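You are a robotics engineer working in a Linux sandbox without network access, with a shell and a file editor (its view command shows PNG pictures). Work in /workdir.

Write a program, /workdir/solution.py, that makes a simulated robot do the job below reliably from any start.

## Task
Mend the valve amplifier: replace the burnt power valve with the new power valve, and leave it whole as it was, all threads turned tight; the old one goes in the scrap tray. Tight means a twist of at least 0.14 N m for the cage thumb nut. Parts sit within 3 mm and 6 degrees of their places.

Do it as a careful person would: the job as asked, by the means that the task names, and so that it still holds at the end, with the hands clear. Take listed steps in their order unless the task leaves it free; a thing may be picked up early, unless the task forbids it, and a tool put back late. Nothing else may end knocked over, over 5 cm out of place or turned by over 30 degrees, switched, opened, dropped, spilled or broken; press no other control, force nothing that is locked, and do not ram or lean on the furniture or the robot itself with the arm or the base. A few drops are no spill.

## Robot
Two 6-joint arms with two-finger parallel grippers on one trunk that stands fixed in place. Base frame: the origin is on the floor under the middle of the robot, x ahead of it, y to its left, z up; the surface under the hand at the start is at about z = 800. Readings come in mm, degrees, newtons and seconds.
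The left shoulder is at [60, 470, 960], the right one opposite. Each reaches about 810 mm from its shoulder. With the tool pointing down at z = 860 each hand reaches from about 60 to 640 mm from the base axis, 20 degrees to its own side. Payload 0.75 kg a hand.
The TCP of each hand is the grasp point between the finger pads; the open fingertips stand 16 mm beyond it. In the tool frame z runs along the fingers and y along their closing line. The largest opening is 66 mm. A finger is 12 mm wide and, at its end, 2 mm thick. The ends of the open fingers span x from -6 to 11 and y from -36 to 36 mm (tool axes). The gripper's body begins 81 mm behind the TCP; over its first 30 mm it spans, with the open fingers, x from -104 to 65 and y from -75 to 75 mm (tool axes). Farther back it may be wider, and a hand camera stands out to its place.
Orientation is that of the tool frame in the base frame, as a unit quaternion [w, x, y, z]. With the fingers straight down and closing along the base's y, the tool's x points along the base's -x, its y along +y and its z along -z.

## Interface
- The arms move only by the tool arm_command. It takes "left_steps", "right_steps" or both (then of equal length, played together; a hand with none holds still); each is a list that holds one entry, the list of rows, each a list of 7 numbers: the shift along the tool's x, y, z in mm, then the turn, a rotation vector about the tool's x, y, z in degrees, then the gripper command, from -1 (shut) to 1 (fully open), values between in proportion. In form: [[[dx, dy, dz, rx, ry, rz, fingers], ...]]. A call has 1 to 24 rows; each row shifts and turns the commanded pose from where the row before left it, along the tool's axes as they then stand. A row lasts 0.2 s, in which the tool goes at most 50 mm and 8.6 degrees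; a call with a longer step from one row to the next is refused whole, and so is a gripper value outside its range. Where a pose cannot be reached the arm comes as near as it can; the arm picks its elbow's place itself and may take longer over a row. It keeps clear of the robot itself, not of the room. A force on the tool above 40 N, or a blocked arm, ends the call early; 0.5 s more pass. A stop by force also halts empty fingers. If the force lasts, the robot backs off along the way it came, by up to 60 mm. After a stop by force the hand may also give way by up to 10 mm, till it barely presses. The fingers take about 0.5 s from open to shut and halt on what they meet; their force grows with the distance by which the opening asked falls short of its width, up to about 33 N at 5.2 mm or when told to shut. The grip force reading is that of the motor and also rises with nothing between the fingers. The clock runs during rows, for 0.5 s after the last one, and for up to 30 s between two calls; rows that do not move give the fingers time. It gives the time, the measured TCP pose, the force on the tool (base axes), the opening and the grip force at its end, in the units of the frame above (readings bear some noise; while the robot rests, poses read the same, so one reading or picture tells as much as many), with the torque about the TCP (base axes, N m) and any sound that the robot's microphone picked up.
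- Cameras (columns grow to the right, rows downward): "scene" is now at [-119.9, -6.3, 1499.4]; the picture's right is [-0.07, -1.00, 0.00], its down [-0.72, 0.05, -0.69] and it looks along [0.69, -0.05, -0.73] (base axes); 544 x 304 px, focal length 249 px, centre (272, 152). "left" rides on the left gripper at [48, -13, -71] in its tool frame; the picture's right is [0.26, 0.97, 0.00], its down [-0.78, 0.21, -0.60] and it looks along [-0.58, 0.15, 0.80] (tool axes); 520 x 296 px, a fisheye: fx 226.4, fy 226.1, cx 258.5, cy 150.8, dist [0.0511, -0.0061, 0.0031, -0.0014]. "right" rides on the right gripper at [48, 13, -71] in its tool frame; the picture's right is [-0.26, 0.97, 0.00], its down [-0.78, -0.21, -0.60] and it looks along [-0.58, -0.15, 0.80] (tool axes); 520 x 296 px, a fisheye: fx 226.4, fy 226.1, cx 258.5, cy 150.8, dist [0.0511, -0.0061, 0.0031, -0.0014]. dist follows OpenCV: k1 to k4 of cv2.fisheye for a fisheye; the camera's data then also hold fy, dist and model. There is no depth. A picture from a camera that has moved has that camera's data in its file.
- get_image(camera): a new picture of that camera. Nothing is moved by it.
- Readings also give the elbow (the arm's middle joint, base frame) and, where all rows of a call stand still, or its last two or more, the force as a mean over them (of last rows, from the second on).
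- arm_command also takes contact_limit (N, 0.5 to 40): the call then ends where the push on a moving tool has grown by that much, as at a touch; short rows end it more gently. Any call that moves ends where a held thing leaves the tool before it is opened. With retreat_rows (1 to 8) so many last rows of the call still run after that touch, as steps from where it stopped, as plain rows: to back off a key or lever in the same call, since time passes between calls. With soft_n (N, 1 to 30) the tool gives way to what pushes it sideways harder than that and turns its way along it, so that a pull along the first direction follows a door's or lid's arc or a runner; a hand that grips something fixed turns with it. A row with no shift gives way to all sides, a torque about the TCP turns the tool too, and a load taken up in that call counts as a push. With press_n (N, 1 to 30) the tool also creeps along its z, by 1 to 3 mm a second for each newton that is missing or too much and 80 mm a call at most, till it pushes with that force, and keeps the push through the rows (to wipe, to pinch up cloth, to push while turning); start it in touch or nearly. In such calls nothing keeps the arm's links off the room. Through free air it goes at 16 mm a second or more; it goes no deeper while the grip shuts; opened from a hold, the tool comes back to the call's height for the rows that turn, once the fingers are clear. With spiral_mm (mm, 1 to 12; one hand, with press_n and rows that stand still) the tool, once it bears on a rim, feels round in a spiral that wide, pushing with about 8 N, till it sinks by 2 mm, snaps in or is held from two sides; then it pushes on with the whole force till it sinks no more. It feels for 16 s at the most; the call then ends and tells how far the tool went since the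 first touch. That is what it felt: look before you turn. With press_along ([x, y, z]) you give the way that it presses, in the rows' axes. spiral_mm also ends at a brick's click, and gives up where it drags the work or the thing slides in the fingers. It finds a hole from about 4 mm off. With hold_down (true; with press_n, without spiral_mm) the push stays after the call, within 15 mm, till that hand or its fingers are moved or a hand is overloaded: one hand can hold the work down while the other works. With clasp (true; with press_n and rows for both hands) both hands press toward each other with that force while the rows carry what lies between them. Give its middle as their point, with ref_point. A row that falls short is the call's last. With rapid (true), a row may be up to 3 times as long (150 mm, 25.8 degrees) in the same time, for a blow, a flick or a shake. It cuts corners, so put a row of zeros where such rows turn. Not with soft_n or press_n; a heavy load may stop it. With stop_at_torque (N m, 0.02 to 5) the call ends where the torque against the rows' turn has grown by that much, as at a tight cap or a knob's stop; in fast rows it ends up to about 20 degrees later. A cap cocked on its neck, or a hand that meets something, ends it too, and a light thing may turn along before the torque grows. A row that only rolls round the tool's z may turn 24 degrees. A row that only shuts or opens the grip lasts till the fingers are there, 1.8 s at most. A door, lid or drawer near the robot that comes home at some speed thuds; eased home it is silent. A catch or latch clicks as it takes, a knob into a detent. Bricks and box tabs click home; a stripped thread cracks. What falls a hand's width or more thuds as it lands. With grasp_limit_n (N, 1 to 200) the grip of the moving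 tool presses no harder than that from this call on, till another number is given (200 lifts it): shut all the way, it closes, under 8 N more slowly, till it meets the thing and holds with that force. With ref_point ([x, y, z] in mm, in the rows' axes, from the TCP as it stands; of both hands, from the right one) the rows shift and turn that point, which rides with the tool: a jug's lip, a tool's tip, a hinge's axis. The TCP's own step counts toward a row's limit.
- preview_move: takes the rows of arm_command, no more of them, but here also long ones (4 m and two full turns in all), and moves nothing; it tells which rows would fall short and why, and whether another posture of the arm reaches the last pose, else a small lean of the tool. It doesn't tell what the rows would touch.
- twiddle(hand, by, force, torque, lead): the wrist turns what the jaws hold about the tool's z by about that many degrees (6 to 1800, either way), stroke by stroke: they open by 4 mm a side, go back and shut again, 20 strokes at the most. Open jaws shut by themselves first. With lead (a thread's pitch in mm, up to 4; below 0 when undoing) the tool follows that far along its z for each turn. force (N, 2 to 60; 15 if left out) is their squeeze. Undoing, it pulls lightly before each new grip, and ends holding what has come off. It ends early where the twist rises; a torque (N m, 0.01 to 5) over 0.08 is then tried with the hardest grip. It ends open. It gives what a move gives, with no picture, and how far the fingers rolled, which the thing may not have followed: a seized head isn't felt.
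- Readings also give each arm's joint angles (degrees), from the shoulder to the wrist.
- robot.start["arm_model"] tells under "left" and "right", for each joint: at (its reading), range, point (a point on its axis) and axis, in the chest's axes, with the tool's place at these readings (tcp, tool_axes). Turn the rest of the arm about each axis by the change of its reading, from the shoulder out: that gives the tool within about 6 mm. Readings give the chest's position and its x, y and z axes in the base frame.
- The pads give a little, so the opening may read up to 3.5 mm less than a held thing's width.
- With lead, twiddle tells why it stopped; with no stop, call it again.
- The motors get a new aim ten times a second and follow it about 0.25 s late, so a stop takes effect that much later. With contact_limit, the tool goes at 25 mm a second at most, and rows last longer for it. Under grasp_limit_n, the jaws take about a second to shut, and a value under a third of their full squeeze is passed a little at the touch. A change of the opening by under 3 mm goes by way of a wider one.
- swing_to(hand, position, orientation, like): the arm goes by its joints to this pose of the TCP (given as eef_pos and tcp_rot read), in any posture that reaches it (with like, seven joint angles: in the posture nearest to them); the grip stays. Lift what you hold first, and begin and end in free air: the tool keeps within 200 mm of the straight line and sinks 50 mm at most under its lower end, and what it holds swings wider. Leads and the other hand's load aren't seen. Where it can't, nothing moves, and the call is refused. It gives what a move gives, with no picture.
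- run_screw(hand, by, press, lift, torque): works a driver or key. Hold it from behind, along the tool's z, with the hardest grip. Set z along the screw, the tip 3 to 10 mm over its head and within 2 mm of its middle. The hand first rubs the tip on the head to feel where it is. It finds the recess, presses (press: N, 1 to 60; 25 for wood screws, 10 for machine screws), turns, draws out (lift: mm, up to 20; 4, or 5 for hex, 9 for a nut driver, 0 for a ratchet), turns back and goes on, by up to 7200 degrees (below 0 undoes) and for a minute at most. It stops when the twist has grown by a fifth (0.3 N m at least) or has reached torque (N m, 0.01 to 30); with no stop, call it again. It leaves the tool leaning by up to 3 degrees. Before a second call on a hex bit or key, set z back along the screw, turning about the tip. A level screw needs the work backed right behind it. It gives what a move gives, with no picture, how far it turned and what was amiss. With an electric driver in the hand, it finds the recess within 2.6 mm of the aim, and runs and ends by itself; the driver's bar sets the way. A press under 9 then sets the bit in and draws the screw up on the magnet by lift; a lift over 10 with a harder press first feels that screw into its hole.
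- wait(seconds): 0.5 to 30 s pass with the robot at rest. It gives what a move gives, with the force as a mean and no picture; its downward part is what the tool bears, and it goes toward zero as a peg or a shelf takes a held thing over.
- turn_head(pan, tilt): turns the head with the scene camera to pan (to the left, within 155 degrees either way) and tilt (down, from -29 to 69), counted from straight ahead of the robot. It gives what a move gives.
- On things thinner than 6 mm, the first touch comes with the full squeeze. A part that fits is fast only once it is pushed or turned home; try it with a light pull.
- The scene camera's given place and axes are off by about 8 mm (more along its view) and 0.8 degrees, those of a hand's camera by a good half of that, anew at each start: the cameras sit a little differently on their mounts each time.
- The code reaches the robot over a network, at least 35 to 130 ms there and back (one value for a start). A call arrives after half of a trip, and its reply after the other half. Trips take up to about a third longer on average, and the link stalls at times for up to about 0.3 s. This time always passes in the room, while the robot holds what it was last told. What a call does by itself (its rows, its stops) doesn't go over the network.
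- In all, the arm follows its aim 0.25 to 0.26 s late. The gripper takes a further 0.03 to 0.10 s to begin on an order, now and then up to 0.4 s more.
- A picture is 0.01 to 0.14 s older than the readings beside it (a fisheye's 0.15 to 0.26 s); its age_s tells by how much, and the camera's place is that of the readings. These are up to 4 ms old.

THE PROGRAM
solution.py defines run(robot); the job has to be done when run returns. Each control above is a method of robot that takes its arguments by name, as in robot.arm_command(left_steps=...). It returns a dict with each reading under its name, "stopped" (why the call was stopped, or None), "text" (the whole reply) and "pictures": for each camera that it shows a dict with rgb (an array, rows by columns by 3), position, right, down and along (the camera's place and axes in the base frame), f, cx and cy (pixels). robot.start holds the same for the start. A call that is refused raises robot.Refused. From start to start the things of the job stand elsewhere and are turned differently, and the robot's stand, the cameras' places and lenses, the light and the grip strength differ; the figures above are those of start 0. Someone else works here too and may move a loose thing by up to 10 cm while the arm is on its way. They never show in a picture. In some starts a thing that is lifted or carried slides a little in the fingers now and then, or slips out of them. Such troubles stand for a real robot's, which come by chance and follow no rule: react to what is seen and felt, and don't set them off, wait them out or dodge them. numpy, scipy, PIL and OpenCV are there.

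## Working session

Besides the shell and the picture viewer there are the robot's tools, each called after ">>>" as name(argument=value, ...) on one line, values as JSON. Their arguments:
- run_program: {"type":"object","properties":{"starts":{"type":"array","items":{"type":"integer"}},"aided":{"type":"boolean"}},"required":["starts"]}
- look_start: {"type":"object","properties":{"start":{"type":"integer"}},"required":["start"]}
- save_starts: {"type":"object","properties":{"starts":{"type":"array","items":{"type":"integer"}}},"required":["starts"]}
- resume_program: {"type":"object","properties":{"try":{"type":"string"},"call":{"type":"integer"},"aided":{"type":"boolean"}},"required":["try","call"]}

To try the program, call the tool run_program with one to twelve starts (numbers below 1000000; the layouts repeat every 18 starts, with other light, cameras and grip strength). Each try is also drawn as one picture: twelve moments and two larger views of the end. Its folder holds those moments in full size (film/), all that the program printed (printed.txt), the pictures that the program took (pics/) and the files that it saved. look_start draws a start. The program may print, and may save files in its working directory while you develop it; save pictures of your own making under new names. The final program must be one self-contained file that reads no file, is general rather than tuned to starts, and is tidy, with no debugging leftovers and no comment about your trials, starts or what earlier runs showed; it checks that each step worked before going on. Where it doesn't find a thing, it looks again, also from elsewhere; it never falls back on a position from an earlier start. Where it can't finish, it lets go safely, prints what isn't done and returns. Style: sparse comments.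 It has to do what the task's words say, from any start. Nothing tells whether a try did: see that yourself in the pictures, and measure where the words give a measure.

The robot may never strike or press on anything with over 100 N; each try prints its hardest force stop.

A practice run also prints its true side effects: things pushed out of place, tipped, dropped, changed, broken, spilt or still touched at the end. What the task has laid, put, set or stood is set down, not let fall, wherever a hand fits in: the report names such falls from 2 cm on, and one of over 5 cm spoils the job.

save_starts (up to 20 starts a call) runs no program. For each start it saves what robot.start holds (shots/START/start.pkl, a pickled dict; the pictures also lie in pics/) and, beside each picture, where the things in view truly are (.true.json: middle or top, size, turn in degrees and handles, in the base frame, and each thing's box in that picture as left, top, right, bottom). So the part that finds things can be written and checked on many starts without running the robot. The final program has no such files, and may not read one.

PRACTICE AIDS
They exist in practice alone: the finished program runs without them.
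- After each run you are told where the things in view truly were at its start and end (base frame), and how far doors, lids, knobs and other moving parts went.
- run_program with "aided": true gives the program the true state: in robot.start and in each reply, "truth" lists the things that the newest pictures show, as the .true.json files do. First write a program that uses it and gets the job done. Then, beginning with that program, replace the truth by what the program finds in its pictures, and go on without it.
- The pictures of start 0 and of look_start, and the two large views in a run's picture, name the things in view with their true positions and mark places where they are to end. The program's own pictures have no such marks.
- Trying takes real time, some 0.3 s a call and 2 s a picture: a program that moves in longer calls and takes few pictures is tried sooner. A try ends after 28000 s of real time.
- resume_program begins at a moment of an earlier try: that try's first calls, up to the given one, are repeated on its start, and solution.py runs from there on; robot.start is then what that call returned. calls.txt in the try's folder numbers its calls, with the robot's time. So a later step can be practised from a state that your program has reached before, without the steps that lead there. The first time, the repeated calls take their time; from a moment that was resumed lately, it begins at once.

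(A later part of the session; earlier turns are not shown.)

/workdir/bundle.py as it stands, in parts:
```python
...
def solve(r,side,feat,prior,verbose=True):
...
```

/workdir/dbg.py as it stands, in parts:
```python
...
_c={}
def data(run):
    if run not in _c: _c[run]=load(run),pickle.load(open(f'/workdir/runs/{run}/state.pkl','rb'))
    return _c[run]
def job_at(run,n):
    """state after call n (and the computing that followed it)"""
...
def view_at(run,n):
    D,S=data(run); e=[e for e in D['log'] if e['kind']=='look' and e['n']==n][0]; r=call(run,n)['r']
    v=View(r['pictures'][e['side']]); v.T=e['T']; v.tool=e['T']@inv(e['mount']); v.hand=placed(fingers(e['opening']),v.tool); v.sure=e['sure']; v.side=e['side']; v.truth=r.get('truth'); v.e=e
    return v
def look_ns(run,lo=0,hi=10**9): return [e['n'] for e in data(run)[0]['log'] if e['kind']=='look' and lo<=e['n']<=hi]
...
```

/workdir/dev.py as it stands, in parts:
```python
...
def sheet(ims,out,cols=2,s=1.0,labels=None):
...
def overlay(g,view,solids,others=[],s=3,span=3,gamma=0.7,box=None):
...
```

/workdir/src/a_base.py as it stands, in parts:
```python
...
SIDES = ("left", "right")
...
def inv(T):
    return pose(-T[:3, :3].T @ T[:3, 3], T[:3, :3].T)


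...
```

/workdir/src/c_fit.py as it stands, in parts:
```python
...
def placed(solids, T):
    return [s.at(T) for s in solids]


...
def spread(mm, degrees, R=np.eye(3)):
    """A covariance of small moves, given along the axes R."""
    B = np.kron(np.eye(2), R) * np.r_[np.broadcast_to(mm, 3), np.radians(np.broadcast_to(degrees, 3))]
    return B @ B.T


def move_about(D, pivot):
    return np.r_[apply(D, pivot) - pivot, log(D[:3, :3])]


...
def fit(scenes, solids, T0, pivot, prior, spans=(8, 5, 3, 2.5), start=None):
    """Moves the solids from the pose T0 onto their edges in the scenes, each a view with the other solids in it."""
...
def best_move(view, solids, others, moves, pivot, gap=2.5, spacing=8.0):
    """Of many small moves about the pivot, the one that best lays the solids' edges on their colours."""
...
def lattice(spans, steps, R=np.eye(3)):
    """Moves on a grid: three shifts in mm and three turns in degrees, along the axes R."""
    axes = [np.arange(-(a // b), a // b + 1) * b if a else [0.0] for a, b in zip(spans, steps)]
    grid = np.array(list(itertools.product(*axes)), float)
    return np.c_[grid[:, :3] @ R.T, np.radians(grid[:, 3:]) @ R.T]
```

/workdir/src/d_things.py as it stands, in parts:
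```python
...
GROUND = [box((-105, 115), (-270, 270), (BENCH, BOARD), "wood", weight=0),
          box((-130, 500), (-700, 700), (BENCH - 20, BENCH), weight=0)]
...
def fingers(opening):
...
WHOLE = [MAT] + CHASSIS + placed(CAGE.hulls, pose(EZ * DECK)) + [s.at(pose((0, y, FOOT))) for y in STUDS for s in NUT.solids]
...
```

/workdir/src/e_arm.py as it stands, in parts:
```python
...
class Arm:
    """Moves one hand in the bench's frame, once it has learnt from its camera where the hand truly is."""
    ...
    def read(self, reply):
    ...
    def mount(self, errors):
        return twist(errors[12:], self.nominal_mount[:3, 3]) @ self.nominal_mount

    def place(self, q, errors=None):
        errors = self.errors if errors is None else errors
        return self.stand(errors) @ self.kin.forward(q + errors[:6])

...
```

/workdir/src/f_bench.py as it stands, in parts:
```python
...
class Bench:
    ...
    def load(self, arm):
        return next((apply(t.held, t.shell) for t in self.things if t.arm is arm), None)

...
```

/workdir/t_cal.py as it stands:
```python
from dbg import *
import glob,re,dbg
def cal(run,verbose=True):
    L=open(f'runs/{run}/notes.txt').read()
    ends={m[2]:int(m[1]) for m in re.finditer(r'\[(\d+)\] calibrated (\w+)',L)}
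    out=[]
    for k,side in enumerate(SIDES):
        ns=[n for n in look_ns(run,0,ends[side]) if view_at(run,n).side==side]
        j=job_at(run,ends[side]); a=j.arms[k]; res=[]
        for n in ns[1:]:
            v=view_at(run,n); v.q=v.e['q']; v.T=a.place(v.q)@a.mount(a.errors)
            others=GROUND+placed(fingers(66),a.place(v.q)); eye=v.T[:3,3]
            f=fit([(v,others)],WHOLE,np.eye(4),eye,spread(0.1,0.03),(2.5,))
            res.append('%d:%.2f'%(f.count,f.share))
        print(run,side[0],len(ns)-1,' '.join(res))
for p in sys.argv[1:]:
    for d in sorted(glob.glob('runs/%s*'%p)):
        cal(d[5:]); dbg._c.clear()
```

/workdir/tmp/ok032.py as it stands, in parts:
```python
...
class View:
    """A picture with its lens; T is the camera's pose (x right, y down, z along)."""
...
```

```bash
cd /workdir; export OMP_NUM_THREADS=1; time python t_cal.py 056 055 049 2>&1 | awk '{printf "%s %s %s ", $1,$2,$3; for(i=4;i<=NF;i++){split($i,a,":"); printf "%s ", a[2]}; print ""}'
```

```text
056_start1464 l 10 0.86 0.63 0.83 0.86 0.71 0.84 0.71 0.81 0.58 0.78 
056_start1464 r 10 0.85 0.79 0.82 0.84 0.73 0.71 0.87 0.81 0.85 0.79 
056_start1483 l 10 0.83 0.81 0.73 0.88 0.76 0.77 0.84 0.82 0.70 0.73 
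056_start1483 r 10 0.83 0.84 0.81 0.70 0.71 0.86 0.78 0.82 0.81 0.78 
056_start1502 l 10 0.79 0.81 0.61 0.84 0.78 0.65 0.79 0.76 0.69 0.78 
056_start1502 r 11 0.78 0.53 0.76 0.74 0.40 0.14 0.71 0.64 0.27 0.78 0.71 
056_start1521 l 10 0.87 0.72 0.76 0.87 0.88 0.84 0.86 0.70 0.77 0.72 
056_start1521 r 10 0.82 0.71 0.83 0.76 0.85 0.80 0.86 0.78 0.74 0.74 
056_start1540 l 10 0.81 0.74 0.84 0.80 0.75 0.75 0.78 0.75 0.77 0.84 
056_start1540 r 10 0.84 0.83 0.75 0.83 0.71 0.91 0.87 0.68 0.79 0.77 
056_start1559 l 10 0.84 0.72 0.78 0.80 0.78 0.66 0.80 0.73 0.73 0.74 
056_start1559 r 10 0.72 0.74 0.74 0.77 0.74 0.72 0.74 0.73 0.84 0.76 
056_start1578 l 10 0.76 0.73 0.83 0.89 0.68 0.85 0.77 0.78 0.88 0.82 
056_start1578 r 10 0.81 0.82 0.74 0.79 0.74 0.89 0.70 0.77 0.75 0.77 
056_start1597 l 10 0.82 0.75 0.83 0.86 0.68 0.84 0.72 0.80 0.64 0.82 
056_start1597 r 10 0.81 0.71 0.79 0.82 0.80 0.65 0.76 0.83 0.66 0.81 
056_start1616 l 10 0.78 0.72 0.74 0.80 0.74 0.78 0.83 0.75 0.83 0.81 
056_start1616 r 13 0.78 0.69 0.65 0.81 0.83 0.21 0.75 0.71 0.41 0.61 0.66 0.62 0.66 
056_start1635 l 10 0.86 0.77 0.86 0.86 0.71 0.77 0.78 0.86 0.76 0.75 
056_start1635 r 10 0.84 0.75 0.72 0.81 0.69 0.86 0.84 0.69 0.75 0.74 
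056_start1654 l 10 0.88 0.83 0.74 0.83 0.72 0.75 0.78 0.84 0.69 0.73 
056_start1654 r 10 0.76 0.77 0.79 0.82 0.70 0.67 0.87 0.73 0.71 0.81 
056_start1673 l 10 0.88 0.79 0.82 0.74 0.77 0.83 0.79 0.82 0.79 0.72 
056_start1673 r 10 0.81 0.85 0.76 0.77 0.65 0.75 0.80 0.75 0.80 0.74 
055_start1236 l 10 0.85 0.80 0.80 0.80 0.76 0.79 0.62 0.65 0.75 0.77 
055_start1236 r 10 0.83 0.79 0.70 0.76 0.71 0.83 0.79 0.68 0.78 0.77 
055_start1255 l 10 0.80 0.73 0.81 0.81 0.83 0.70 0.65 0.84 0.76 0.73 
055_start1255 r 10 0.76 0.74 0.77 0.78 0.68 0.66 0.75 0.79 0.65 0.79 
055_start1274 l 10 0.83 0.76 0.83 0.79 0.79 0.79 0.82 0.75 0.72 0.85 
055_start1274 r 10 0.81 0.77 0.78 0.79 0.71 0.70 0.87 0.72 0.80 0.83 
055_start1293 l 10 0.81 0.73 0.71 0.77 0.66 0.84 0.80 0.76 0.69 0.78 
055_start1293 r 10 0.81 0.80 0.73 0.79 0.61 0.87 0.86 0.68 0.79 0.74 
055_start1312 l 10 0.82 0.79 0.82 0.82 0.78 0.84 0.78 0.71 0.82 0.76 
055_start1312 r 10 0.72 0.79 0.81 0.83 0.75 0.65 0.82 0.76 0.78 0.84 
055_start1331 l 10 0.86 0.84 0.85 0.75 0.69 0.82 0.74 0.81 0.78 0.71 
055_start1331 r 10 0.75 0.78 0.52 0.69 0.62 0.64 0.74 0.78 0.63 0.71 
055_start1350 l 10 0.84 0.82 0.63 0.81 0.83 0.83 0.86 0.73 0.76 0.74 
055_start1350 r 10 0.75 0.73 0.85 0.77 0.73 0.75 0.73 0.80 0.79 0.66 
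055_start1369 l 10 0.80 0.77 0.73 0.78 0.76 0.77 0.63 0.81 0.76 0.74 
055_start1369 r 10 0.66 0.73 0.81 0.75 0.70 0.71 0.63 0.78 0.83 0.84 
055_start1388 l 10 0.87 0.84 0.84 0.76 0.76 0.82 0.85 0.72 0.75 0.83 
055_start1388 r 10 0.87 0.79 0.80 0.81 0.72 0.74 0.89 0.70 0.76 0.84 
055_start1407 l 10 0.80 0.71 0.74 0.75 0.83 0.72 0.86 0.83 0.71 0.65 
055_start1407 r 10 0.77 0.74 0.80 0.76 0.60 0.76 0.76 0.68 0.70 0.58 
055_start1426 l 10 0.85 0.83 0.70 0.84 0.90 0.78 0.73 0.83 0.80 0.74 
055_start1426 r 10 0.83 0.87 0.74 0.87 0.76 0.75 0.82 0.79 0.77 0.68 
055_start1445 l 10 0.79 0.81 0.79 0.83 0.70 0.85 0.86 0.76 0.76 0.83 
055_start1445 r 11 0.79 0.71 0.72 0.75 0.55 0.66 0.80 0.79 0.81 0.69 0.79 
049_start1008 l 10 0.86 0.84 0.71 0.83 0.85 0.82 0.84 0.77 0.72 0.87 
049_start1008 r 10 0.82 0.78 0.80 0.83 0.68 0.77 0.85 0.81 0.87 0.79 
049_start1027 l 10 0.87 0.81 0.71 0.75 0.80 0.80 0.69 0.81 0.72 0.77 
049_start1027 r 10 0.82 0.75 0.83 0.76 0.75 0.74 0.75 0.83 0.85 0.79 
049_start1046 l 10 0.84 0.82 0.79 0.78 0.82 0.85 0.72 0.85 0.75 0.83 
049_start1046 r 10 0.85 0.75 0.75 0.82 0.73 0.73 0.81 0.80 0.81 0.77 
049_start1065 l 10 0.71 0.63 0.79 0.73 0.70 0.84 0.66 0.83 0.75 0.74 
049_start1065 r 10 0.80 0.76 0.78 0.77 0.64 0.66 0.76 0.63 0.81 0.83 
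049_start1084 l 10 0.83 0.84 0.70 0.84 0.81 0.72 0.75 0.80 0.76 0.80 
049_start1084 r 10 0.85 0.75 0.79 0.82 0.75 0.78 0.76 0.80 0.74 0.83 
049_start1103 l 10 0.81 0.82 0.75 0.86 0.69 0.84 0.84 0.90 0.77 0.74 
049_start1103 r 10 0.85 0.69 0.73 0.81 0.75 0.80 0.81 0.78 0.80 0.66 
049_start1122 l 10 0.82 0.80 0.68 0.77 0.82 0.67 0.83 0.74 0.76 0.70 
049_start1122 r 10 0.80 0.75 0.72 0.74 0.69 0.80 0.72 0.75 0.79 0.84 
049_start1141 l 10 0.83 0.67 0.80 0.83 0.64 0.83 0.77 0.76 0.79 0.80 
049_start1141 r 12 0.75 0.77 0.81 0.81 0.65 0.74 0.51 0.79 0.76 0.82 0.87 0.74 
049_start1160 l 10 0.82 0.84 0.71 0.84 0.77 0.77 0.75 0.81 0.87 0.78 
049_start1160 r 10 0.75 0.70 0.85 0.79 0.78 0.82 0.72 0.80 0.76 0.69 
049_start1179 l 10 0.83 0.69 0.76 0.80 0.76 0.84 0.78 0.86 0.79 0.75 
049_start1179 r 10 0.74 0.79 0.73 0.75 0.57 0.67 0.64 0.79 0.82 0.84 
049_start1198 l 10 0.80 0.74 0.81 0.85 0.76 0.80 0.73 0.72 0.75 0.74 
049_start1198 r 10 0.78 0.75 0.84 0.80 0.72 0.83 0.73 0.82 0.76 0.58 
049_start1217 l 10 0.75 0.71 0.76 0.70 0.68 0.74 0.73 0.69 0.72 0.74 
049_start1217 r 11 0.69 0.50 0.73 0.79 0.60 0.65 0.83 0.03 0.84 0.74 0.80 
real	1m22.034s
user	1m15.105s
sys	0m1.750s
```

```bash
cd /workdir; export OMP_NUM_THREADS=1; cat > t_cal2.py <<'E'
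from dbg import *
import re
run,side=sys.argv[1],sys.argv[2]; k=SIDES.index(side)
L=open(f'runs/{run}/notes.txt').read()
ends={m[2]:int(m[1]) for m in re.finditer(r'\[(\d+)\] calibrated (\w+)',L)}
ns=[n for n in look_ns(run,0,ends[side]) if view_at(run,n).side==side]
j=job_at(run,ends[side]); a=j.arms[k]; ims=[]
for n in ns[1:]:
    v=view_at(run,n); v.q=v.e['q']; v.T=a.place(v.q)@a.mount(a.errors)
    others=GROUND+placed(fingers(66),a.place(v.q)); eye=v.T[:3,3]
    ims.append(overlay(G,v,WHOLE,others,1))
    start=best_move(v,WHOLE,others,lattice((0,0,0,6,6,4),(1,1,1,.6,.6,1),v.T[:3,:3]),eye,3.5)[0]
    f=fit([(v,others)],WHOLE,np.eye(4),eye,spread(8,2),(8,8,5,3,2.5,2.5),start)
    m=move_about(f.T,np.array([15,0,860.]))
    print(n,v.q,f.count,'%.2f'%f.share,m[:3],np.degrees(m[3:]),'err',job_at(run,n).arms[k].errors[:6])
sheet(ims,'a.png',3,1,ns[1:])
E
python t_cal2.py 056_start1502 right;
```

```text
33 [60.02 27.81 65.12 19.19 57.83 85.49] 225 0.81 [-0.86 -0.15 -0.8 ] [ 0.26  0.27 -0.14] err [-0.42  0.07  0.03 -0.42  0.27  2.72]
36 [  53.48   18.61   85.02   -6.99   42.42 -110.59] 200 0.77 [-1.    1.42  0.1 ] [-0.31 -0.5  -0.46] err [-0.47  0.11 -0.02 -0.32  0.49  2.72]
38 [ 66.82  44.7   31.29  -9.49 107.38 -13.81] 232 0.71 [ 0.19  0.2  -0.83] [-0.56  0.44 -0.03] err [-0.69  0.19 -0.18 -0.61  0.57  2.95]
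40 [ 83.38  27.36  80.78 -61.99  74.7  -50.18] 173 0.74 [ 0.25  0.74 -1.73] [-0.83 -0.27 -0.15] err [-0.85  0.1   0.02 -0.4   0.5   2.81]
43 [ 52.02   8.21 119.35  93.1   31.61 -27.69] 125 0.61 [ 1.33 -1.03 -4.14] [-0.29 -0.27 -0.17] err [-0.85  0.1   0.02 -0.4   0.5   2.81]
45 [ 32.78  38.12  70.51  57.6   90.58 -24.48] 172 0.66 [-1.77  2.5   0.42] [ 0.04  0.03 -0.3 ] err [-1.06  0.13 -0.05 -0.45  0.46  2.89]
47 [ 57.89  10.89 101.01  28.39  40.41   7.9 ] 208 0.75 [ 1.1   1.06 -0.67] [-0.44  0.39 -0.09] err [-1.19  0.11  0.07 -0.41  0.34  2.83]
49 [47.28 15.41 95.71 68.17 39.19 60.08] 188 0.71 [-0.64  0.17 -0.22] [ 0.14 -0.12 -0.55] err [-1.09  0.09  0.13 -0.42  0.29  2.83]
51 [ 33.31  33.69  78.9   69.3   50.72 140.91] 156 0.64 [-1.73  1.41  0.09] [ 0.1  -0.19 -1.23] err [-1.27  0.13  0.09 -0.41  0.34  2.89]
53 [ 72.23  38.62  44.42 -16.09  65.52 146.81] 243 0.78 [0.47 0.46 0.51] [ 0.06 -0.02  0.12] err [-1.13  0.21 -0.03 -0.37  0.4   2.78]
55 [ 79.61  25.7   78.83 -25.19  47.82 104.  ] 238 0.81 [ 1.48  0.29 -1.08] [-0.17  1.15  0.29] err [-1.72 -0.02  0.29 -0.33 -0.01  1.67]
```

View /workdir/tmp/a.png

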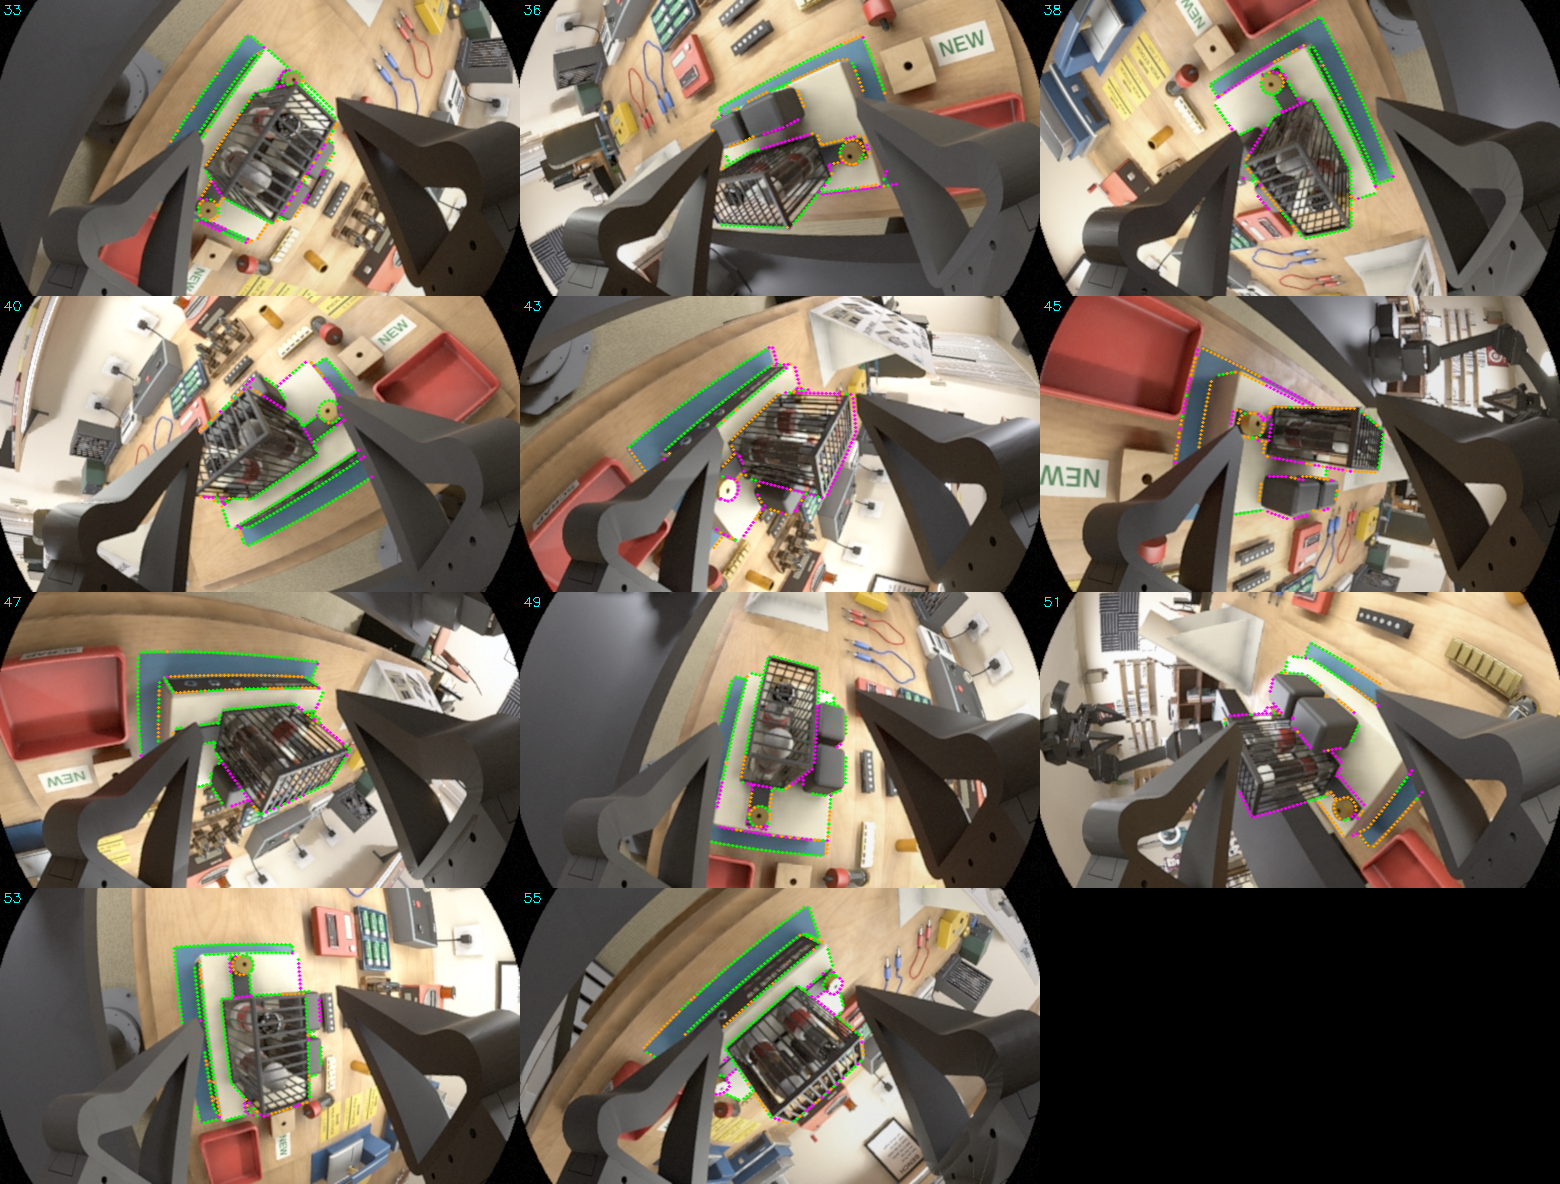

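```bash
cd /workdir; export OMP_NUM_THREADS=1; cat src/a_base.py | sed -n 1,130p; cat src/b_cam.py
```

```text
import copy
import itertools
from collections import namedtuple
from functools import partial

import cv2
import numpy as np
from scipy.linalg import block_diag
from scipy.spatial import ConvexHull
from scipy.spatial.transform import Rotation

SIDES = ("left", "right")
DOWN = np.diag([-1.0, 1.0, -1.0])
EY, EZ = np.eye(3)[1:]


def unit(v):
    return np.asarray(v, float) / np.linalg.norm(v)


def rot(axis, degrees):
    return Rotation.from_rotvec(unit(axis) * np.radians(degrees)).as_matrix()


def exp(w):
    return cv2.Rodrigues(np.asarray(w, float))[0]


def log(R):
    return Rotation.from_matrix(R).as_rotvec()


def angle(R):
    return np.degrees(np.linalg.norm(log(R)))


def pose(p=(0, 0, 0), R=None):
    T = np.eye(4)
    T[:3, 3] = p
    if R is not None:
        T[:3, :3] = R
    return T


def spin(degrees, axis=EZ):
    return pose(R=rot(axis, degrees))


def raised(T, mm):
    return pose(EZ * mm) @ T


def backed(T, mm):
    return T @ pose(EZ * -mm)


def inv(T):
    return pose(-T[:3, :3].T @ T[:3, 3], T[:3, :3].T)


def apply(T, points):
    return np.asarray(points, float) @ T[:3, :3].T + T[:3, 3]


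def blend(A, B, t):
    return pose(A[:3, 3] + t * (B[:3, 3] - A[:3, 3]), A[:3, :3] @ exp(t * log(A[:3, :3].T @ B[:3, :3])))


def wrap(a):
    return (np.asarray(a) + 180.0) % 360.0 - 180.0


class Kinematics:
    """A yaw joint, two pitch joints and a ball wrist; angles in degrees."""

    UPPER, OFFSET, FORE, TOOL = 300.0, 60.0, 300.0, 199.7

    def __init__(self, model, chest):
        used = [0, 1, 3, 4, 5, 6]
        self.shoulder = np.array(model["point"][1]) + chest
        self.sign = np.sign(model["axis"][0][2])
        self.low, self.high = np.array(model["range"])[used].T

    def frames(self, q):
        s = self.sign
        R1 = exp(EZ * np.radians(s * q[0]))
        R2 = R1 @ exp(EY * np.radians(q[1]))
        R3 = R2 @ exp(EY * np.radians(q[2]))
        R4 = R3 @ exp(EZ * np.radians(s * q[3]))
        R5 = R4 @ exp(EY * np.radians(q[4]))
        R6 = R5 @ exp(EZ * np.radians(s * q[5]))
        elbow = self.shoulder + R2 @ [self.OFFSET, 0, self.UPPER]
        wrist = elbow + R3[:, 2] * self.FORE
        points = np.array([self.shoulder, self.shoulder, elbow, wrist, wrist, wrist])
        axes = np.array([s * EZ, R1[:, 1], R1[:, 1], s * R3[:, 2], R4[:, 1], s * R5[:, 2]])
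        return pose(wrist + R6[:, 2] * self.TOOL, R6), points, axes

    def forward(self, q):
        return self.frames(q)[0]

    def jacobian(self, q):
        T, points, axes = self.frames(q)
        return np.vstack([np.cross(axes, T[:3, 3] - points).T, axes.T])

    def inverse(self, T, near=None):
        """The joint angles for T, in the wrist posture of near; None if out of reach."""
        s = self.sign
        w = T[:3, 3] - T[:3, 2] * self.TOOL - self.shoulder
        upper, d = np.hypot(self.UPPER, self.OFFSET), np.linalg.norm(w)
        c = (d * d - upper ** 2 - self.FORE ** 2) / (2 * upper * self.FORE)
        if abs(c) >= 1:
            return None
        bend, skew = np.arccos(c), np.arctan2(self.OFFSET, self.UPPER)
        yaw = np.arctan2(w[1], w[0])
        pitch = np.arctan2(np.hypot(w[0], w[1]), w[2]) - np.arctan2(self.FORE * np.sin(bend), upper + self.FORE * c) - skew
        M = (exp(EZ * yaw) @ exp(EY * (pitch + bend + skew))).T @ T[:3, :3]
        a, b, c = np.degrees([np.arctan2(M[1, 2], M[0, 2]), np.arccos(np.clip(M[2, 2], -1, 1)), np.arctan2(M[2, 1], -M[2, 0])])
        first = np.degrees([s * yaw, pitch, bend + skew])
        q, flipped = np.r_[first, s * a, b, s * c], np.r_[first, wrap(s * a + 180), -b, wrap(s * c + 180)]
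        if near is None:
            return q
        for option in (q, flipped):
            option[3:] = near[3:] + wrap(option[3:] - near[3:])
        return min((q, flipped), key=lambda option: np.abs(option - near)[3:].sum())

    def margin(self, q):
        """Degrees left to the nearest joint limit or stretched posture."""
        if q is None:
            return -99.0
        return min((q - self.low).min(), (self.high - q).min(), q[2] - 24, abs(q[4]) - 8)


class View:
    """A picture with its lens; T is the camera's pose (x right, y down, z along)."""

    def __init__(self, picture):
        self.rgb = picture["rgb"].astype(np.float32)
        self.f = np.array([picture["f"], picture.get("fy", picture["f"])])
        self.c = np.array([picture["cx"], picture["cy"]])
        self.dist = np.array(picture["dist"]) if picture.get("model") == "fisheye" else None
        axes = np.array([picture["right"], picture["down"], picture["along"]]).T
        self.T = pose(picture["position"], Rotation.from_matrix(axes).as_matrix())
        self.size = np.array(self.rgb.shape[1::-1])
        self.smooth = cv2.GaussianBlur(self.rgb, (0, 0), 0.7)
        self.light = cv2.GaussianBlur((self.rgb / 255) ** 2.2, (0, 0), 0.6)
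        self.tone = tones(self.smooth)
        wood = wood_tone(self.rgb)
        self.cast = np.float32((4.9, 0, 0) if wood is None else wood - (0, 0.3, -0.4))

    def shows(self, pixels):
        inside = ((pixels > 2) & (pixels < self.size - 3)).all(-1)
        return inside if self.dist is None else inside & (((pixels - self.c) ** 2).sum(-1) < (1.1 * self.f[0]) ** 2)

    def bend(self, theta):
        t = theta * theta
        k = self.dist
        return theta * (1 + t * (k[0] + t * (k[1] + t * (k[2] + t * k[3]))))

    def lens(self, P):
        if self.dist is None:
            return P[..., :2] / np.maximum(P[..., 2:], 1e-6) * self.f + self.c
        r = np.hypot(P[..., 0], P[..., 1]) + 1e-9
        theta = np.arctan2(r, P[..., 2])
        scale = (self.bend(np.minimum(theta, 1.4)) + np.maximum(theta - 1.4, 0)) / r
        return P[..., :2] * scale[..., None] * self.f + self.c

    def project(self, points):
        return self.lens(apply(inv(self.T), points))

    def rays(self, pixels):
        m = (np.asarray(pixels, float) - self.c) / self.f
        r = np.linalg.norm(m, axis=-1, keepdims=True) + 1e-9
        if self.dist is None:
            theta = np.arctan(r)
        else:
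            grid = np.linspace(0, 1.45, 400)
            theta = np.interp(r, self.bend(grid), grid)
        return np.concatenate([m / r * np.sin(theta), np.cos(theta)], -1) @ self.T[:3, :3].T

    def on_plane(self, pixels, z):
        d = self.rays(pixels)
        return self.T[:3, 3] + d * ((z - self.T[2, 3]) / np.minimum(d[..., 2:], -1e-3))
```

```bash
cd /workdir; export OMP_NUM_THREADS=1; df -h /workdir | tail -1; cat > t_cache.py <<'E'
from dbg import *
import glob,re,dbg
os_=__import__('os'); os_.makedirs('cal',exist_ok=True)
for p in sys.argv[1:]:
  for d in sorted(glob.glob('runs/%s*'%p)):
    run=d[5:]; L=open(f'runs/{run}/notes.txt').read()
    ends={m[2]:int(m[1]) for m in re.finditer(r'\[(\d+)\] calibrated (\w+)',L)}
    first=min(int(m[1]) for m in re.finditer(r'\[(\d+)\] centre_on',L))
    D,S=data(run); C={e['n']:e for e in D['log'] if e['kind']=='call'}; E={e['n']:e for e in D['log'] if e['kind']=='look'}
    for k,side in enumerate(SIDES):
        ns=[n for n in E if n<=ends[side] and E[n]['side']==side]
        later=[n for n in E if ends[side]<n<first and E[n]['side']==side]
        pack=lambda n:(C[n]['r']['pictures'][side],E[n]['q'],E[n]['opening'])
        st={a:b for a,b in D['start'].items()}
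        pickle.dump(dict(start=st,side=side,before=pickle.loads(S[ns[1]-1])[side],last=pickle.loads(S[ns[-1]-1])[side],final=pickle.loads(S[ends[side]])[side],fingers=pack(ns[0]),views=[pack(n) for n in ns[1:]],later=[pack(n) for n in later]),open(f'cal/{run}_{side}.pkl','wb'))
    dbg._c.clear()
E
time python t_cache.py 056 055 049; ls cal | wc -l; du -sh cal
```

```text
/dev/vda        252G  9.8G   72G  13% /
72
631M	cal
real	0m8.017s
user	0m2.285s
sys	0m2.328s
```

```bash
cd /workdir; export OMP_NUM_THREADS=1; cat > t_cal3.py <<'E'
from dbg import *
import glob
def arm_of(d,state):
    class R: start=d['start']
    a=Arm(R,d['side']); vars(a).update(d[state]); return a
def mk(p):
    v=View(p[0]); v.q=p[1]; v.opening=p[2]; return v
def items(a,fv,views):
    yield a.mount,fv,fingers(fv.opening),[]
    for v in views:
        yield (lambda e,v=v:a.place(v.q,e)@a.mount(e)),v,WHOLE,GROUND+placed(fingers(v.opening),a.place(v.q))
def batch(a,fv,views,noise,S=spread(1.5,0.4),rounds=3,spans=(5,3,2.5)):
    for _ in range(rounds):
        H=np.linalg.inv(a.DOUBT); g=H@a.errors
        for camera,view,solids,others in items(a,fv,views):
            C=view.T=camera(a.errors); eye=C[:3,3]
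            J=np.array([move_about(camera(a.errors+1e-4*e)@inv(C),eye)/1e-4 for e in np.eye(18)]).T
            f=fit([(view,others)],solids,np.eye(4),eye,S,spans)
            if f.share<0.5: continue
            total=np.linalg.inv(f.cov); seen=total-np.linalg.inv(S)
            damp=J.T@np.linalg.inv(np.eye(6)+seen@noise)
            H=H+damp@seen@J; g=g+damp@total@move_about(f.T,eye)
        a.errors=a.errors-np.linalg.solve(H,g); a.cov=np.linalg.inv(H)
def score(a,fv,views):
    o=[]
    for camera,view,solids,others in items(a,fv,views):
        C=view.T=camera(a.errors)
        f=fit([(view,others)],solids,np.eye(4),C[:3,3],spread(0.03,0.01),(2.5,)); o.append((f.count,f.total))
    return np.array(o,float)
def fmt(a,fv,views,later):
    s=score(a,fv,views+later); n=len(views)+1; c=s[1:n]; l=s[n:]
    return '%.2f %.3f %.2f %.3f'%(s[0,0]/s[0,1],c[:,0].sum()/c[:,1].sum(),(c[:,0]/c[:,1]).min(),l[:,0].sum()/max(l[:,1].sum(),1))
if __name__=='__main__':
  for p in sys.argv[1:]:
    for f in sorted(glob.glob('cal/*%s*'%p)):
        d=pickle.load(open(f,'rb')); fv=mk(d['fingers']); views=[mk(v) for v in d['views']]; later=[mk(v) for v in d['later']]
        o=[fmt(arm_of(d,'last'),fv,views,later),fmt(arm_of(d,'final'),fv,views,later)]; es=[arm_of(d,'final').errors]
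        for noise in (spread(0.1,0.03),spread(0.4,0.1)):
            a=arm_of(d,'last'); batch(a,fv,views,noise); o.append(fmt(a,fv,views,later)); es.append(a.errors)
        print(f[4:-4].ljust(20),len(later),' | '.join(o),flush=True)
        if len(sys.argv)==2:
            for e in es: print('     ',e[:9],np.degrees(e[9:12]),e[12:15],np.degrees(e[15:]))
E
time python t_cal3.py 1502
```

```text
056_start1502_left   0 0.82 0.745 0.59 0.000 | 0.82 0.743 0.57 0.000 | 0.83 0.745 0.53 0.000 | 0.83 0.744 0.58 0.000
      [-2.41 -0.21  0.14  1.21  3.27 -3.54  8.33 -5.57 -0.17] [-0.16  0.14 -3.49] [ 1.78  1.12 -5.42] [-0.02  0.09 -0.07]
      [-0.39 -0.2   0.13  1.22  3.26 -3.46 22.2   5.02 -0.29] [-0.14  0.08 -1.57] [ 1.84  1.11 -5.38] [ 0.01  0.07 -0.08]
      [-0.39 -0.18  0.07  1.22  3.29 -3.45 22.05  5.25 -0.54] [-0.11  0.1  -1.56] [ 2.02  1.14 -5.37] [ 0.01  0.04 -0.05]
056_start1502_right  12 0.93 0.698 0.24 0.532 | 0.48 0.564 0.12 0.233 | 0.93 0.728 0.52 0.792 | 0.93 0.728 0.51 0.791
      [-1.72 -0.02  0.29 -0.33 -0.01  1.67 -6.52 11.89  3.71] [-0.38  0.24 -0.39] [ 2.02 -3.55 -1.43] [-0.18  0.66  0.66]
      [-0.44  0.23 -0.26 -0.32  0.5   3.08  7.35  5.84 -0.04] [-0.19 -0.08 -1.03] [ 4.96 -2.66 -4.4 ] [-0.15  0.17 -0.17]
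      [-0.42  0.28 -0.26 -0.35  0.5   3.11  7.33  5.91  0.4 ] [-0.15 -0.09 -0.98] [ 5.08 -2.72 -4.4 ] [-0.19  0.13 -0.18]
real	0m11.172s
user	0m10.429s
sys	0m0.212s
```

```bash
cd /workdir; export OMP_NUM_THREADS=1; time python t_cal3.py 1616 1331 1217 1445 1141 1407 1464 1179 1540 1198 1065 1559
```

```text
056_start1616_left   1 0.77 0.780 0.73 1.000 | 0.78 0.775 0.72 1.000 | 0.77 0.774 0.72 1.000 | 0.77 0.779 0.72 0.971
056_start1616_right  13 0.95 0.637 0.26 0.546 | 0.95 0.634 0.20 0.558 | 0.95 0.682 0.41 0.590 | 0.93 0.681 0.37 0.589
055_start1331_left   0 0.78 0.763 0.61 0.000 | 0.81 0.780 0.67 0.000 | 0.80 0.780 0.68 0.000 | 0.79 0.777 0.67 0.000
055_start1331_right  11 0.83 0.680 0.50 0.688 | 0.84 0.679 0.48 0.678 | 0.84 0.681 0.49 0.708 | 0.86 0.678 0.48 0.693
049_start1217_left   0 0.77 0.720 0.66 0.000 | 0.77 0.715 0.65 0.000 | 0.77 0.713 0.65 0.000 | 0.77 0.716 0.65 0.000
049_start1217_right  9 0.95 0.629 0.05 0.330 | 0.94 0.637 0.03 0.312 | 0.92 0.662 0.36 0.680 | 0.92 0.651 0.26 0.655
055_start1445_left   0 0.85 0.797 0.70 0.000 | 0.86 0.796 0.71 0.000 | 0.84 0.803 0.71 0.000 | 0.86 0.804 0.71 0.000
055_start1445_right  14 0.92 0.726 0.55 0.657 | 0.91 0.718 0.54 0.680 | 0.91 0.732 0.65 0.688 | 0.91 0.736 0.64 0.689
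049_start1141_left   0 0.75 0.769 0.65 0.000 | 0.74 0.771 0.65 0.000 | 0.75 0.766 0.65 0.000 | 0.76 0.758 0.66 0.000
049_start1141_right  11 0.93 0.750 0.51 0.697 | 0.93 0.748 0.50 0.692 | 0.93 0.753 0.59 0.700 | 0.92 0.752 0.58 0.693
055_start1407_left   3 0.89 0.749 0.56 0.751 | 0.88 0.759 0.64 0.767 | 0.86 0.757 0.66 0.810 | 0.88 0.759 0.65 0.815
055_start1407_right  6 0.93 0.724 0.60 0.476 | 0.92 0.717 0.58 0.440 | 0.93 0.727 0.60 0.505 | 0.93 0.730 0.61 0.494
056_start1464_left   0 0.81 0.752 0.58 0.000 | 0.80 0.748 0.56 0.000 | 0.81 0.744 0.51 0.000 | 0.81 0.740 0.47 0.000
056_start1464_right  10 0.94 0.804 0.71 0.628 | 0.92 0.806 0.71 0.666 | 0.94 0.805 0.71 0.657 | 0.94 0.804 0.71 0.692
049_start1179_left   5 0.78 0.784 0.68 0.667 | 0.79 0.786 0.69 0.688 | 0.78 0.784 0.68 0.694 | 0.79 0.782 0.67 0.697
049_start1179_right  4 0.91 0.746 0.60 0.662 | 0.90 0.736 0.57 0.686 | 0.89 0.743 0.58 0.676 | 0.92 0.740 0.58 0.667
056_start1540_left   0 0.78 0.748 0.63 0.000 | 0.81 0.757 0.66 0.000 | 0.79 0.761 0.51 0.000 | 0.78 0.740 0.37 0.000
056_start1540_right  9 0.90 0.798 0.68 0.819 | 0.92 0.796 0.68 0.811 | 0.89 0.796 0.68 0.806 | 0.90 0.795 0.68 0.817
049_start1198_left   0 0.80 0.762 0.69 0.000 | 0.80 0.769 0.72 0.000 | 0.83 0.765 0.71 0.000 | 0.80 0.768 0.70 0.000
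049_start1198_right  9 0.90 0.754 0.47 0.796 | 0.88 0.760 0.56 0.815 | 0.91 0.756 0.46 0.800 | 0.90 0.752 0.43 0.779
049_start1065_left   3 0.80 0.737 0.63 0.748 | 0.80 0.737 0.63 0.755 | 0.81 0.738 0.63 0.782 | 0.79 0.737 0.63 0.820
049_start1065_right  6 0.96 0.750 0.62 0.618 | 0.95 0.747 0.63 0.620 | 0.95 0.747 0.62 0.619 | 0.95 0.746 0.63 0.619
056_start1559_left   0 0.85 0.756 0.66 0.000 | 0.83 0.755 0.66 0.000 | 0.83 0.758 0.66 0.000 | 0.82 0.755 0.65 0.000
056_start1559_right  13 0.92 0.743 0.71 0.700 | 0.92 0.749 0.72 0.732 | 0.92 0.747 0.71 0.731 | 0.92 0.749 0.71 0.726
real	1m59.050s
user	1m49.823s
sys	0m0.887s
```

```bash
cd /workdir; export OMP_NUM_THREADS=1; cat > t_cal4.py <<'E'
from t_cal3 import *
for name in sys.argv[1:]:
    d=pickle.load(open(glob.glob('cal/*%s*'%name)[0],'rb')); fv=mk(d['fingers']); views=[mk(v) for v in d['views']]; later=[mk(v) for v in d['later']]
    a=arm_of(d,'last'); e=a.errors; print('     ',e[:9],np.degrees(e[9:12]),e[12:15],np.degrees(e[15:]))
    for r in range(3):
        batch(a,fv,views,spread(0.1,0.03),S=spread(3,0.8),rounds=2,spans=(8,5,3,2.5)); print(fmt(a,fv,views,later)); e=a.errors
        print('     ',e[:9],np.degrees(e[9:12]),e[12:15],np.degrees(e[15:]))
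    ims=[]
    for camera,v,solids,others in list(items(a,fv,views+later))[1:]:
        v.T=camera(a.errors); eye=v.T[:3,3]
        ims.append(overlay(G,v,WHOLE,others,1))
        f0=fit([(v,others)],WHOLE,np.eye(4),eye,spread(0.03,0.01),(2.5,))
        f=fit([(v,others)],WHOLE,np.eye(4),eye,spread(2,.5),(8,8,5,3,2.5,2.5))
        m=move_about(f.T,np.array([15,0,860.]))
        print(v.q,f.count,'%.2f %.2f'%(f0.share,f.share),m[:3],np.degrees(m[3:]))
sheet(ims[:12],'a.png',3,1)
E
python t_cal4.py 1217_right 1616_right
```

```text
      [ 0.92  0.09 -0.32 -2.26  0.48 -0.3  -4.72 -8.88 -1.85] [-0.04 -0.05 -0.28] [1.5  2.59 3.87] [ 0.08  0.18 -0.16]
0.92 0.662 0.37 0.673
      [  0.36   0.32  -0.47  -2.3    0.43  -0.34 -11.12  -7.23   0.07] [ 0.03 -0.02  0.19] [1.37 2.43 4.47] [-0.01  0.22 -0.19]
0.92 0.663 0.36 0.676
      [  0.36   0.32  -0.47  -2.3    0.43  -0.33 -11.12  -7.24   0.09] [ 0.03 -0.02  0.19] [1.38 2.42 4.47] [-0.01  0.22 -0.2 ]
0.92 0.660 0.36 0.675
      [  0.36   0.32  -0.47  -2.3    0.43  -0.33 -11.13  -7.24   0.06] [ 0.03 -0.02  0.19] [1.37 2.43 4.47] [-0.01  0.22 -0.19]
[48.78 35.57 52.1  34.78 90.5  35.3 ] 205 0.62 0.71 [-1.03  0.19  0.07] [0.12 0.16 0.  ]
[  60.02   35.4    50.33   -7.68   61.64 -161.7 ] 194 0.36 0.72 [-0.8  -2.02 -0.15] [-0.26  0.06 -0.03]
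[ 82.58  27.69  80.62 -59.88  75.41 -46.9 ] 201 0.72 0.74 [ 0.04 -0.02  0.35] [-0.02 -0.29 -0.04]
[ 71.38  38.99  44.71 -14.32  65.33 150.09] 278 0.79 0.80 [0.01 0.51 0.19] [ 0.11 -0.15 -0.01]
[ 32.58  33.38  79.31  70.5   50.4  144.71] 139 0.60 0.57 [ 0.03 -0.52 -0.21] [-0.08  0.12 -0.05]
[ 51.48   8.11 119.83  95.01  31.8  -24.18] 187 0.66 0.68 [ 0.3  -0.06 -0.61] [-0.13 -0.12  0.09]
[46.6  14.59 96.41 70.09 38.78 63.49] 231 0.83 0.82 [-0.13 -0.19  0.3 ] [ 0.1   0.08 -0.08]
[ 47.89  38.58  45.31  12.38  95.12 -54.89] 264 0.36 0.81 [1.18 1.3  0.1 ] [ 0.15 -0.07 -0.05]
[ 53.62  11.08 100.6   -7.3   33.7  -73.9 ] 223 0.85 0.82 [-0.2  -0.07 -0.44] [ 0.01  0.05 -0.03]
[  83.88   21.7    98.92  -78.79   33.53 -167.69] 233 0.76 0.77 [ 0.22  0.33 -0.57] [0.02 0.13 0.2 ]
[  65.33   10.52  102.34  -63.29   20.   -104.4 ] 223 0.72 0.83 [0.62 0.41 1.16] [ 0.15 -0.18 -0.03]
[ 28.78   6.88 102.     8.49  70.69 -92.9 ] 76 0.63 0.66 [-0.52  0.18 -0.22] [-0.03  0.08  0.03]
[  39.31   18.1    97.52    8.11   65.31 -102.31] 49 0.49 0.51 [ 0.01  0.73 -0.07] [ 0.    0.05 -0.04]
[  49.77   22.02   88.44    0.41   59.83 -168.57] 155 0.79 0.84 [-0.69  0.43 -0.11] [ 0.05  0.03 -0.06]
[ 42.51   7.59  96.11  -7.49  78.2  -74.39] 96 0.71 0.71 [-1.12  0.43 -0.06] [0.03 0.11 0.09]
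[72.01 39.81 63.02 -0.4  73.12 34.01] 226 0.82 0.84 [ 0.36 -0.08 -0.21] [0.05 0.32 0.09]
[ 80.63  51.49  46.59 -17.81  79.29  84.99] 181 0.62 0.72 [-0.1  -0.18  0.31] [0.05 0.36 0.02]
[ 56.41  42.72  51.72   2.12  85.71 -32.68] 216 0.78 0.77 [0.42 0.03 0.39] [-0.05 -0.04  0.01]
[ 56.42  44.01  55.11   2.32  80.8  -32.59] 244 0.36 0.79 [-0.15  0.27  2.31] [-0.01  0.07  0.05]
[ 56.42  44.21  56.21   2.31  79.4  -32.51] 254 0.80 0.80 [-0.14  0.06  0.61] [-0.    0.03 -0.01]
      [-0.32 -0.1   0.29 -0.26  1.78  3.62 13.18  8.75 -1.32] [ 0.01 -0.32 -0.11] [2.04 1.31 2.03] [-0.02 -0.22  0.66]
0.96 0.685 0.41 0.594
      [-0.3   0.25 -0.14 -0.37  1.89  3.67 12.1   7.91  0.09] [-0.03 -0.32 -0.05] [1.83 1.41 2.52] [-0.07 -0.23  0.72]
0.95 0.685 0.41 0.597
      [-0.3   0.24 -0.13 -0.37  1.89  3.68 12.12  7.93  0.03] [-0.03 -0.31 -0.04] [1.83 1.4  2.5 ] [-0.07 -0.23  0.72]
0.95 0.685 0.41 0.592
      [-0.3   0.23 -0.13 -0.37  1.89  3.68 12.14  7.91 -0.06] [-0.04 -0.31 -0.04] [1.83 1.4  2.5 ] [-0.07 -0.22  0.72]
[44.99 32.37 56.89 34.78 91.19 30.9 ] 199 0.79 0.79 [-0.32  0.26  0.63] [0.07 0.04 0.06]
[  63.19    3.11  113.24  -71.48   15.11 -102.39] 210 0.41 0.76 [0.89 1.61 1.87] [ 0.49  0.02 -0.24]
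[  34.51   30.4    71.03   33.79   59.63 -161.3 ] 181 0.65 0.65 [-0.14  0.21  0.23] [ 0.13  0.08 -0.12]
[  85.16   52.09   36.8   -58.5    84.04 -157.19] 261 0.82 0.83 [ 0.01 -0.43 -0.04] [-0.21  0.    0.09]
[ 55.2   25.16  64.28  -7.39  83.09 -67.88] 254 0.84 0.83 [-0.2  -0.45  0.15] [ 0.07 -0.01  0.03]
[ 47.19   2.29 128.02  93.1   34.1  -31.9 ] 125 0.42 0.55 [ 0.07 -0.98 -1.97] [-0.26  0.04 -0.01]
[ 70.91  25.6   66.91 -16.9   54.91 148.01] 265 0.76 0.77 [ 0.2  -0.68  0.51] [-0.1  -0.07  0.05]
[ 32.43  22.89  87.92  68.18  50.22 111.59] 206 0.71 0.71 [ 0.09 -0.47  0.38] [ 0.09 -0.04  0.02]
[ 86.27  17.01 105.82 -64.97  69.4   -5.38] 185 0.74 0.62 [-0.34 -0.2  -0.56] [-0.01  0.12  0.04]
[ 78.47  47.88  33.09 -31.61 114.11 -10.48] 216 0.64 0.66 [-0.01  0.7  -0.04] [-0.03  0.02  0.15]
[74.28 43.61 38.92 -9.13 93.72 69.7 ] 219 0.64 0.69 [ 0.43  0.33 -0.36] [0.08 0.14 0.14]
[58.08  7.21 98.63 25.59 44.32 40.81] 233 0.76 0.79 [ 0.43 -0.38 -0.55] [ 0.01 -0.02 -0.02]
[ 28.02  33.09  78.92  56.01  90.91 -31.18] 183 0.67 0.66 [0.27 0.1  0.17] [ 0.13 -0.05  0.  ]
[  26.2    19.9    83.42    4.31   78.51 -138.4 ] 58 0.68 0.72 [-1.4   0.08  0.55] [0.05 0.08 0.12]
[  38.69   22.57   90.2     3.99   69.52 -146.2 ] 110 0.57 0.75 [-1.01  0.48  0.18] [0.01 0.13 0.05]
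[ 39.     1.49 120.12   5.91  54.01 -67.69] 76 0.53 0.53 [-0.55  0.54 -0.25] [0.01 0.03 0.01]
[ 42.59 -17.31 128.61   2.4   61.7  -21.9 ] 105 0.61 0.61 [-0.5   0.59 -0.35] [-0.02 -0.    0.09]
[ 47.57  20.87  93.    -1.6   74.3  -15.48] 107 0.58 0.75 [-0.74  0.47  0.46] [0.04 0.02 0.01]
[ 40.28 -19.91 131.42  -3.22  63.01  38.01] 34 0.38 0.58 [-2.13  1.23 -0.05] [0.08 0.15 0.19]
[43.71 15.77 89.9  -1.49 68.5  20.81] 112 0.78 0.76 [-0.07 -0.3  -0.48] [-0.07 -0.04 -0.05]
[ 78.78   7.08 102.21  -2.7   65.31  36.11] 162 0.69 0.63 [-0.41  0.33 -0.1 ] [0.07 0.11 0.03]
[72.68 24.38 89.61 -2.11 60.21 30.11] 187 0.62 0.75 [0.27 0.33 0.32] [0.06 0.27 0.09]
[ 73.58  44.6   53.9   -3.91  81.8  110.61] 219 0.10 0.75 [0.23 0.67 1.71] [-0.04  0.15 -0.12]
[ 54.81  32.19  70.1    0.61  76.09 -38.79] 204 0.69 0.72 [-0.35 -0.08  0.38] [0.1  0.06 0.06]
[ 54.72  33.6   73.62   0.51  70.72 -38.6 ] 221 0.72 0.72 [-0.22 -0.09  0.25] [ 0.06 -0.04  0.07]
[ 54.69  34.12  74.12   0.59  70.   -38.81] 225 0.71 0.74 [-0.58  0.08  0.5 ] [0.13 0.   0.1 ]
```

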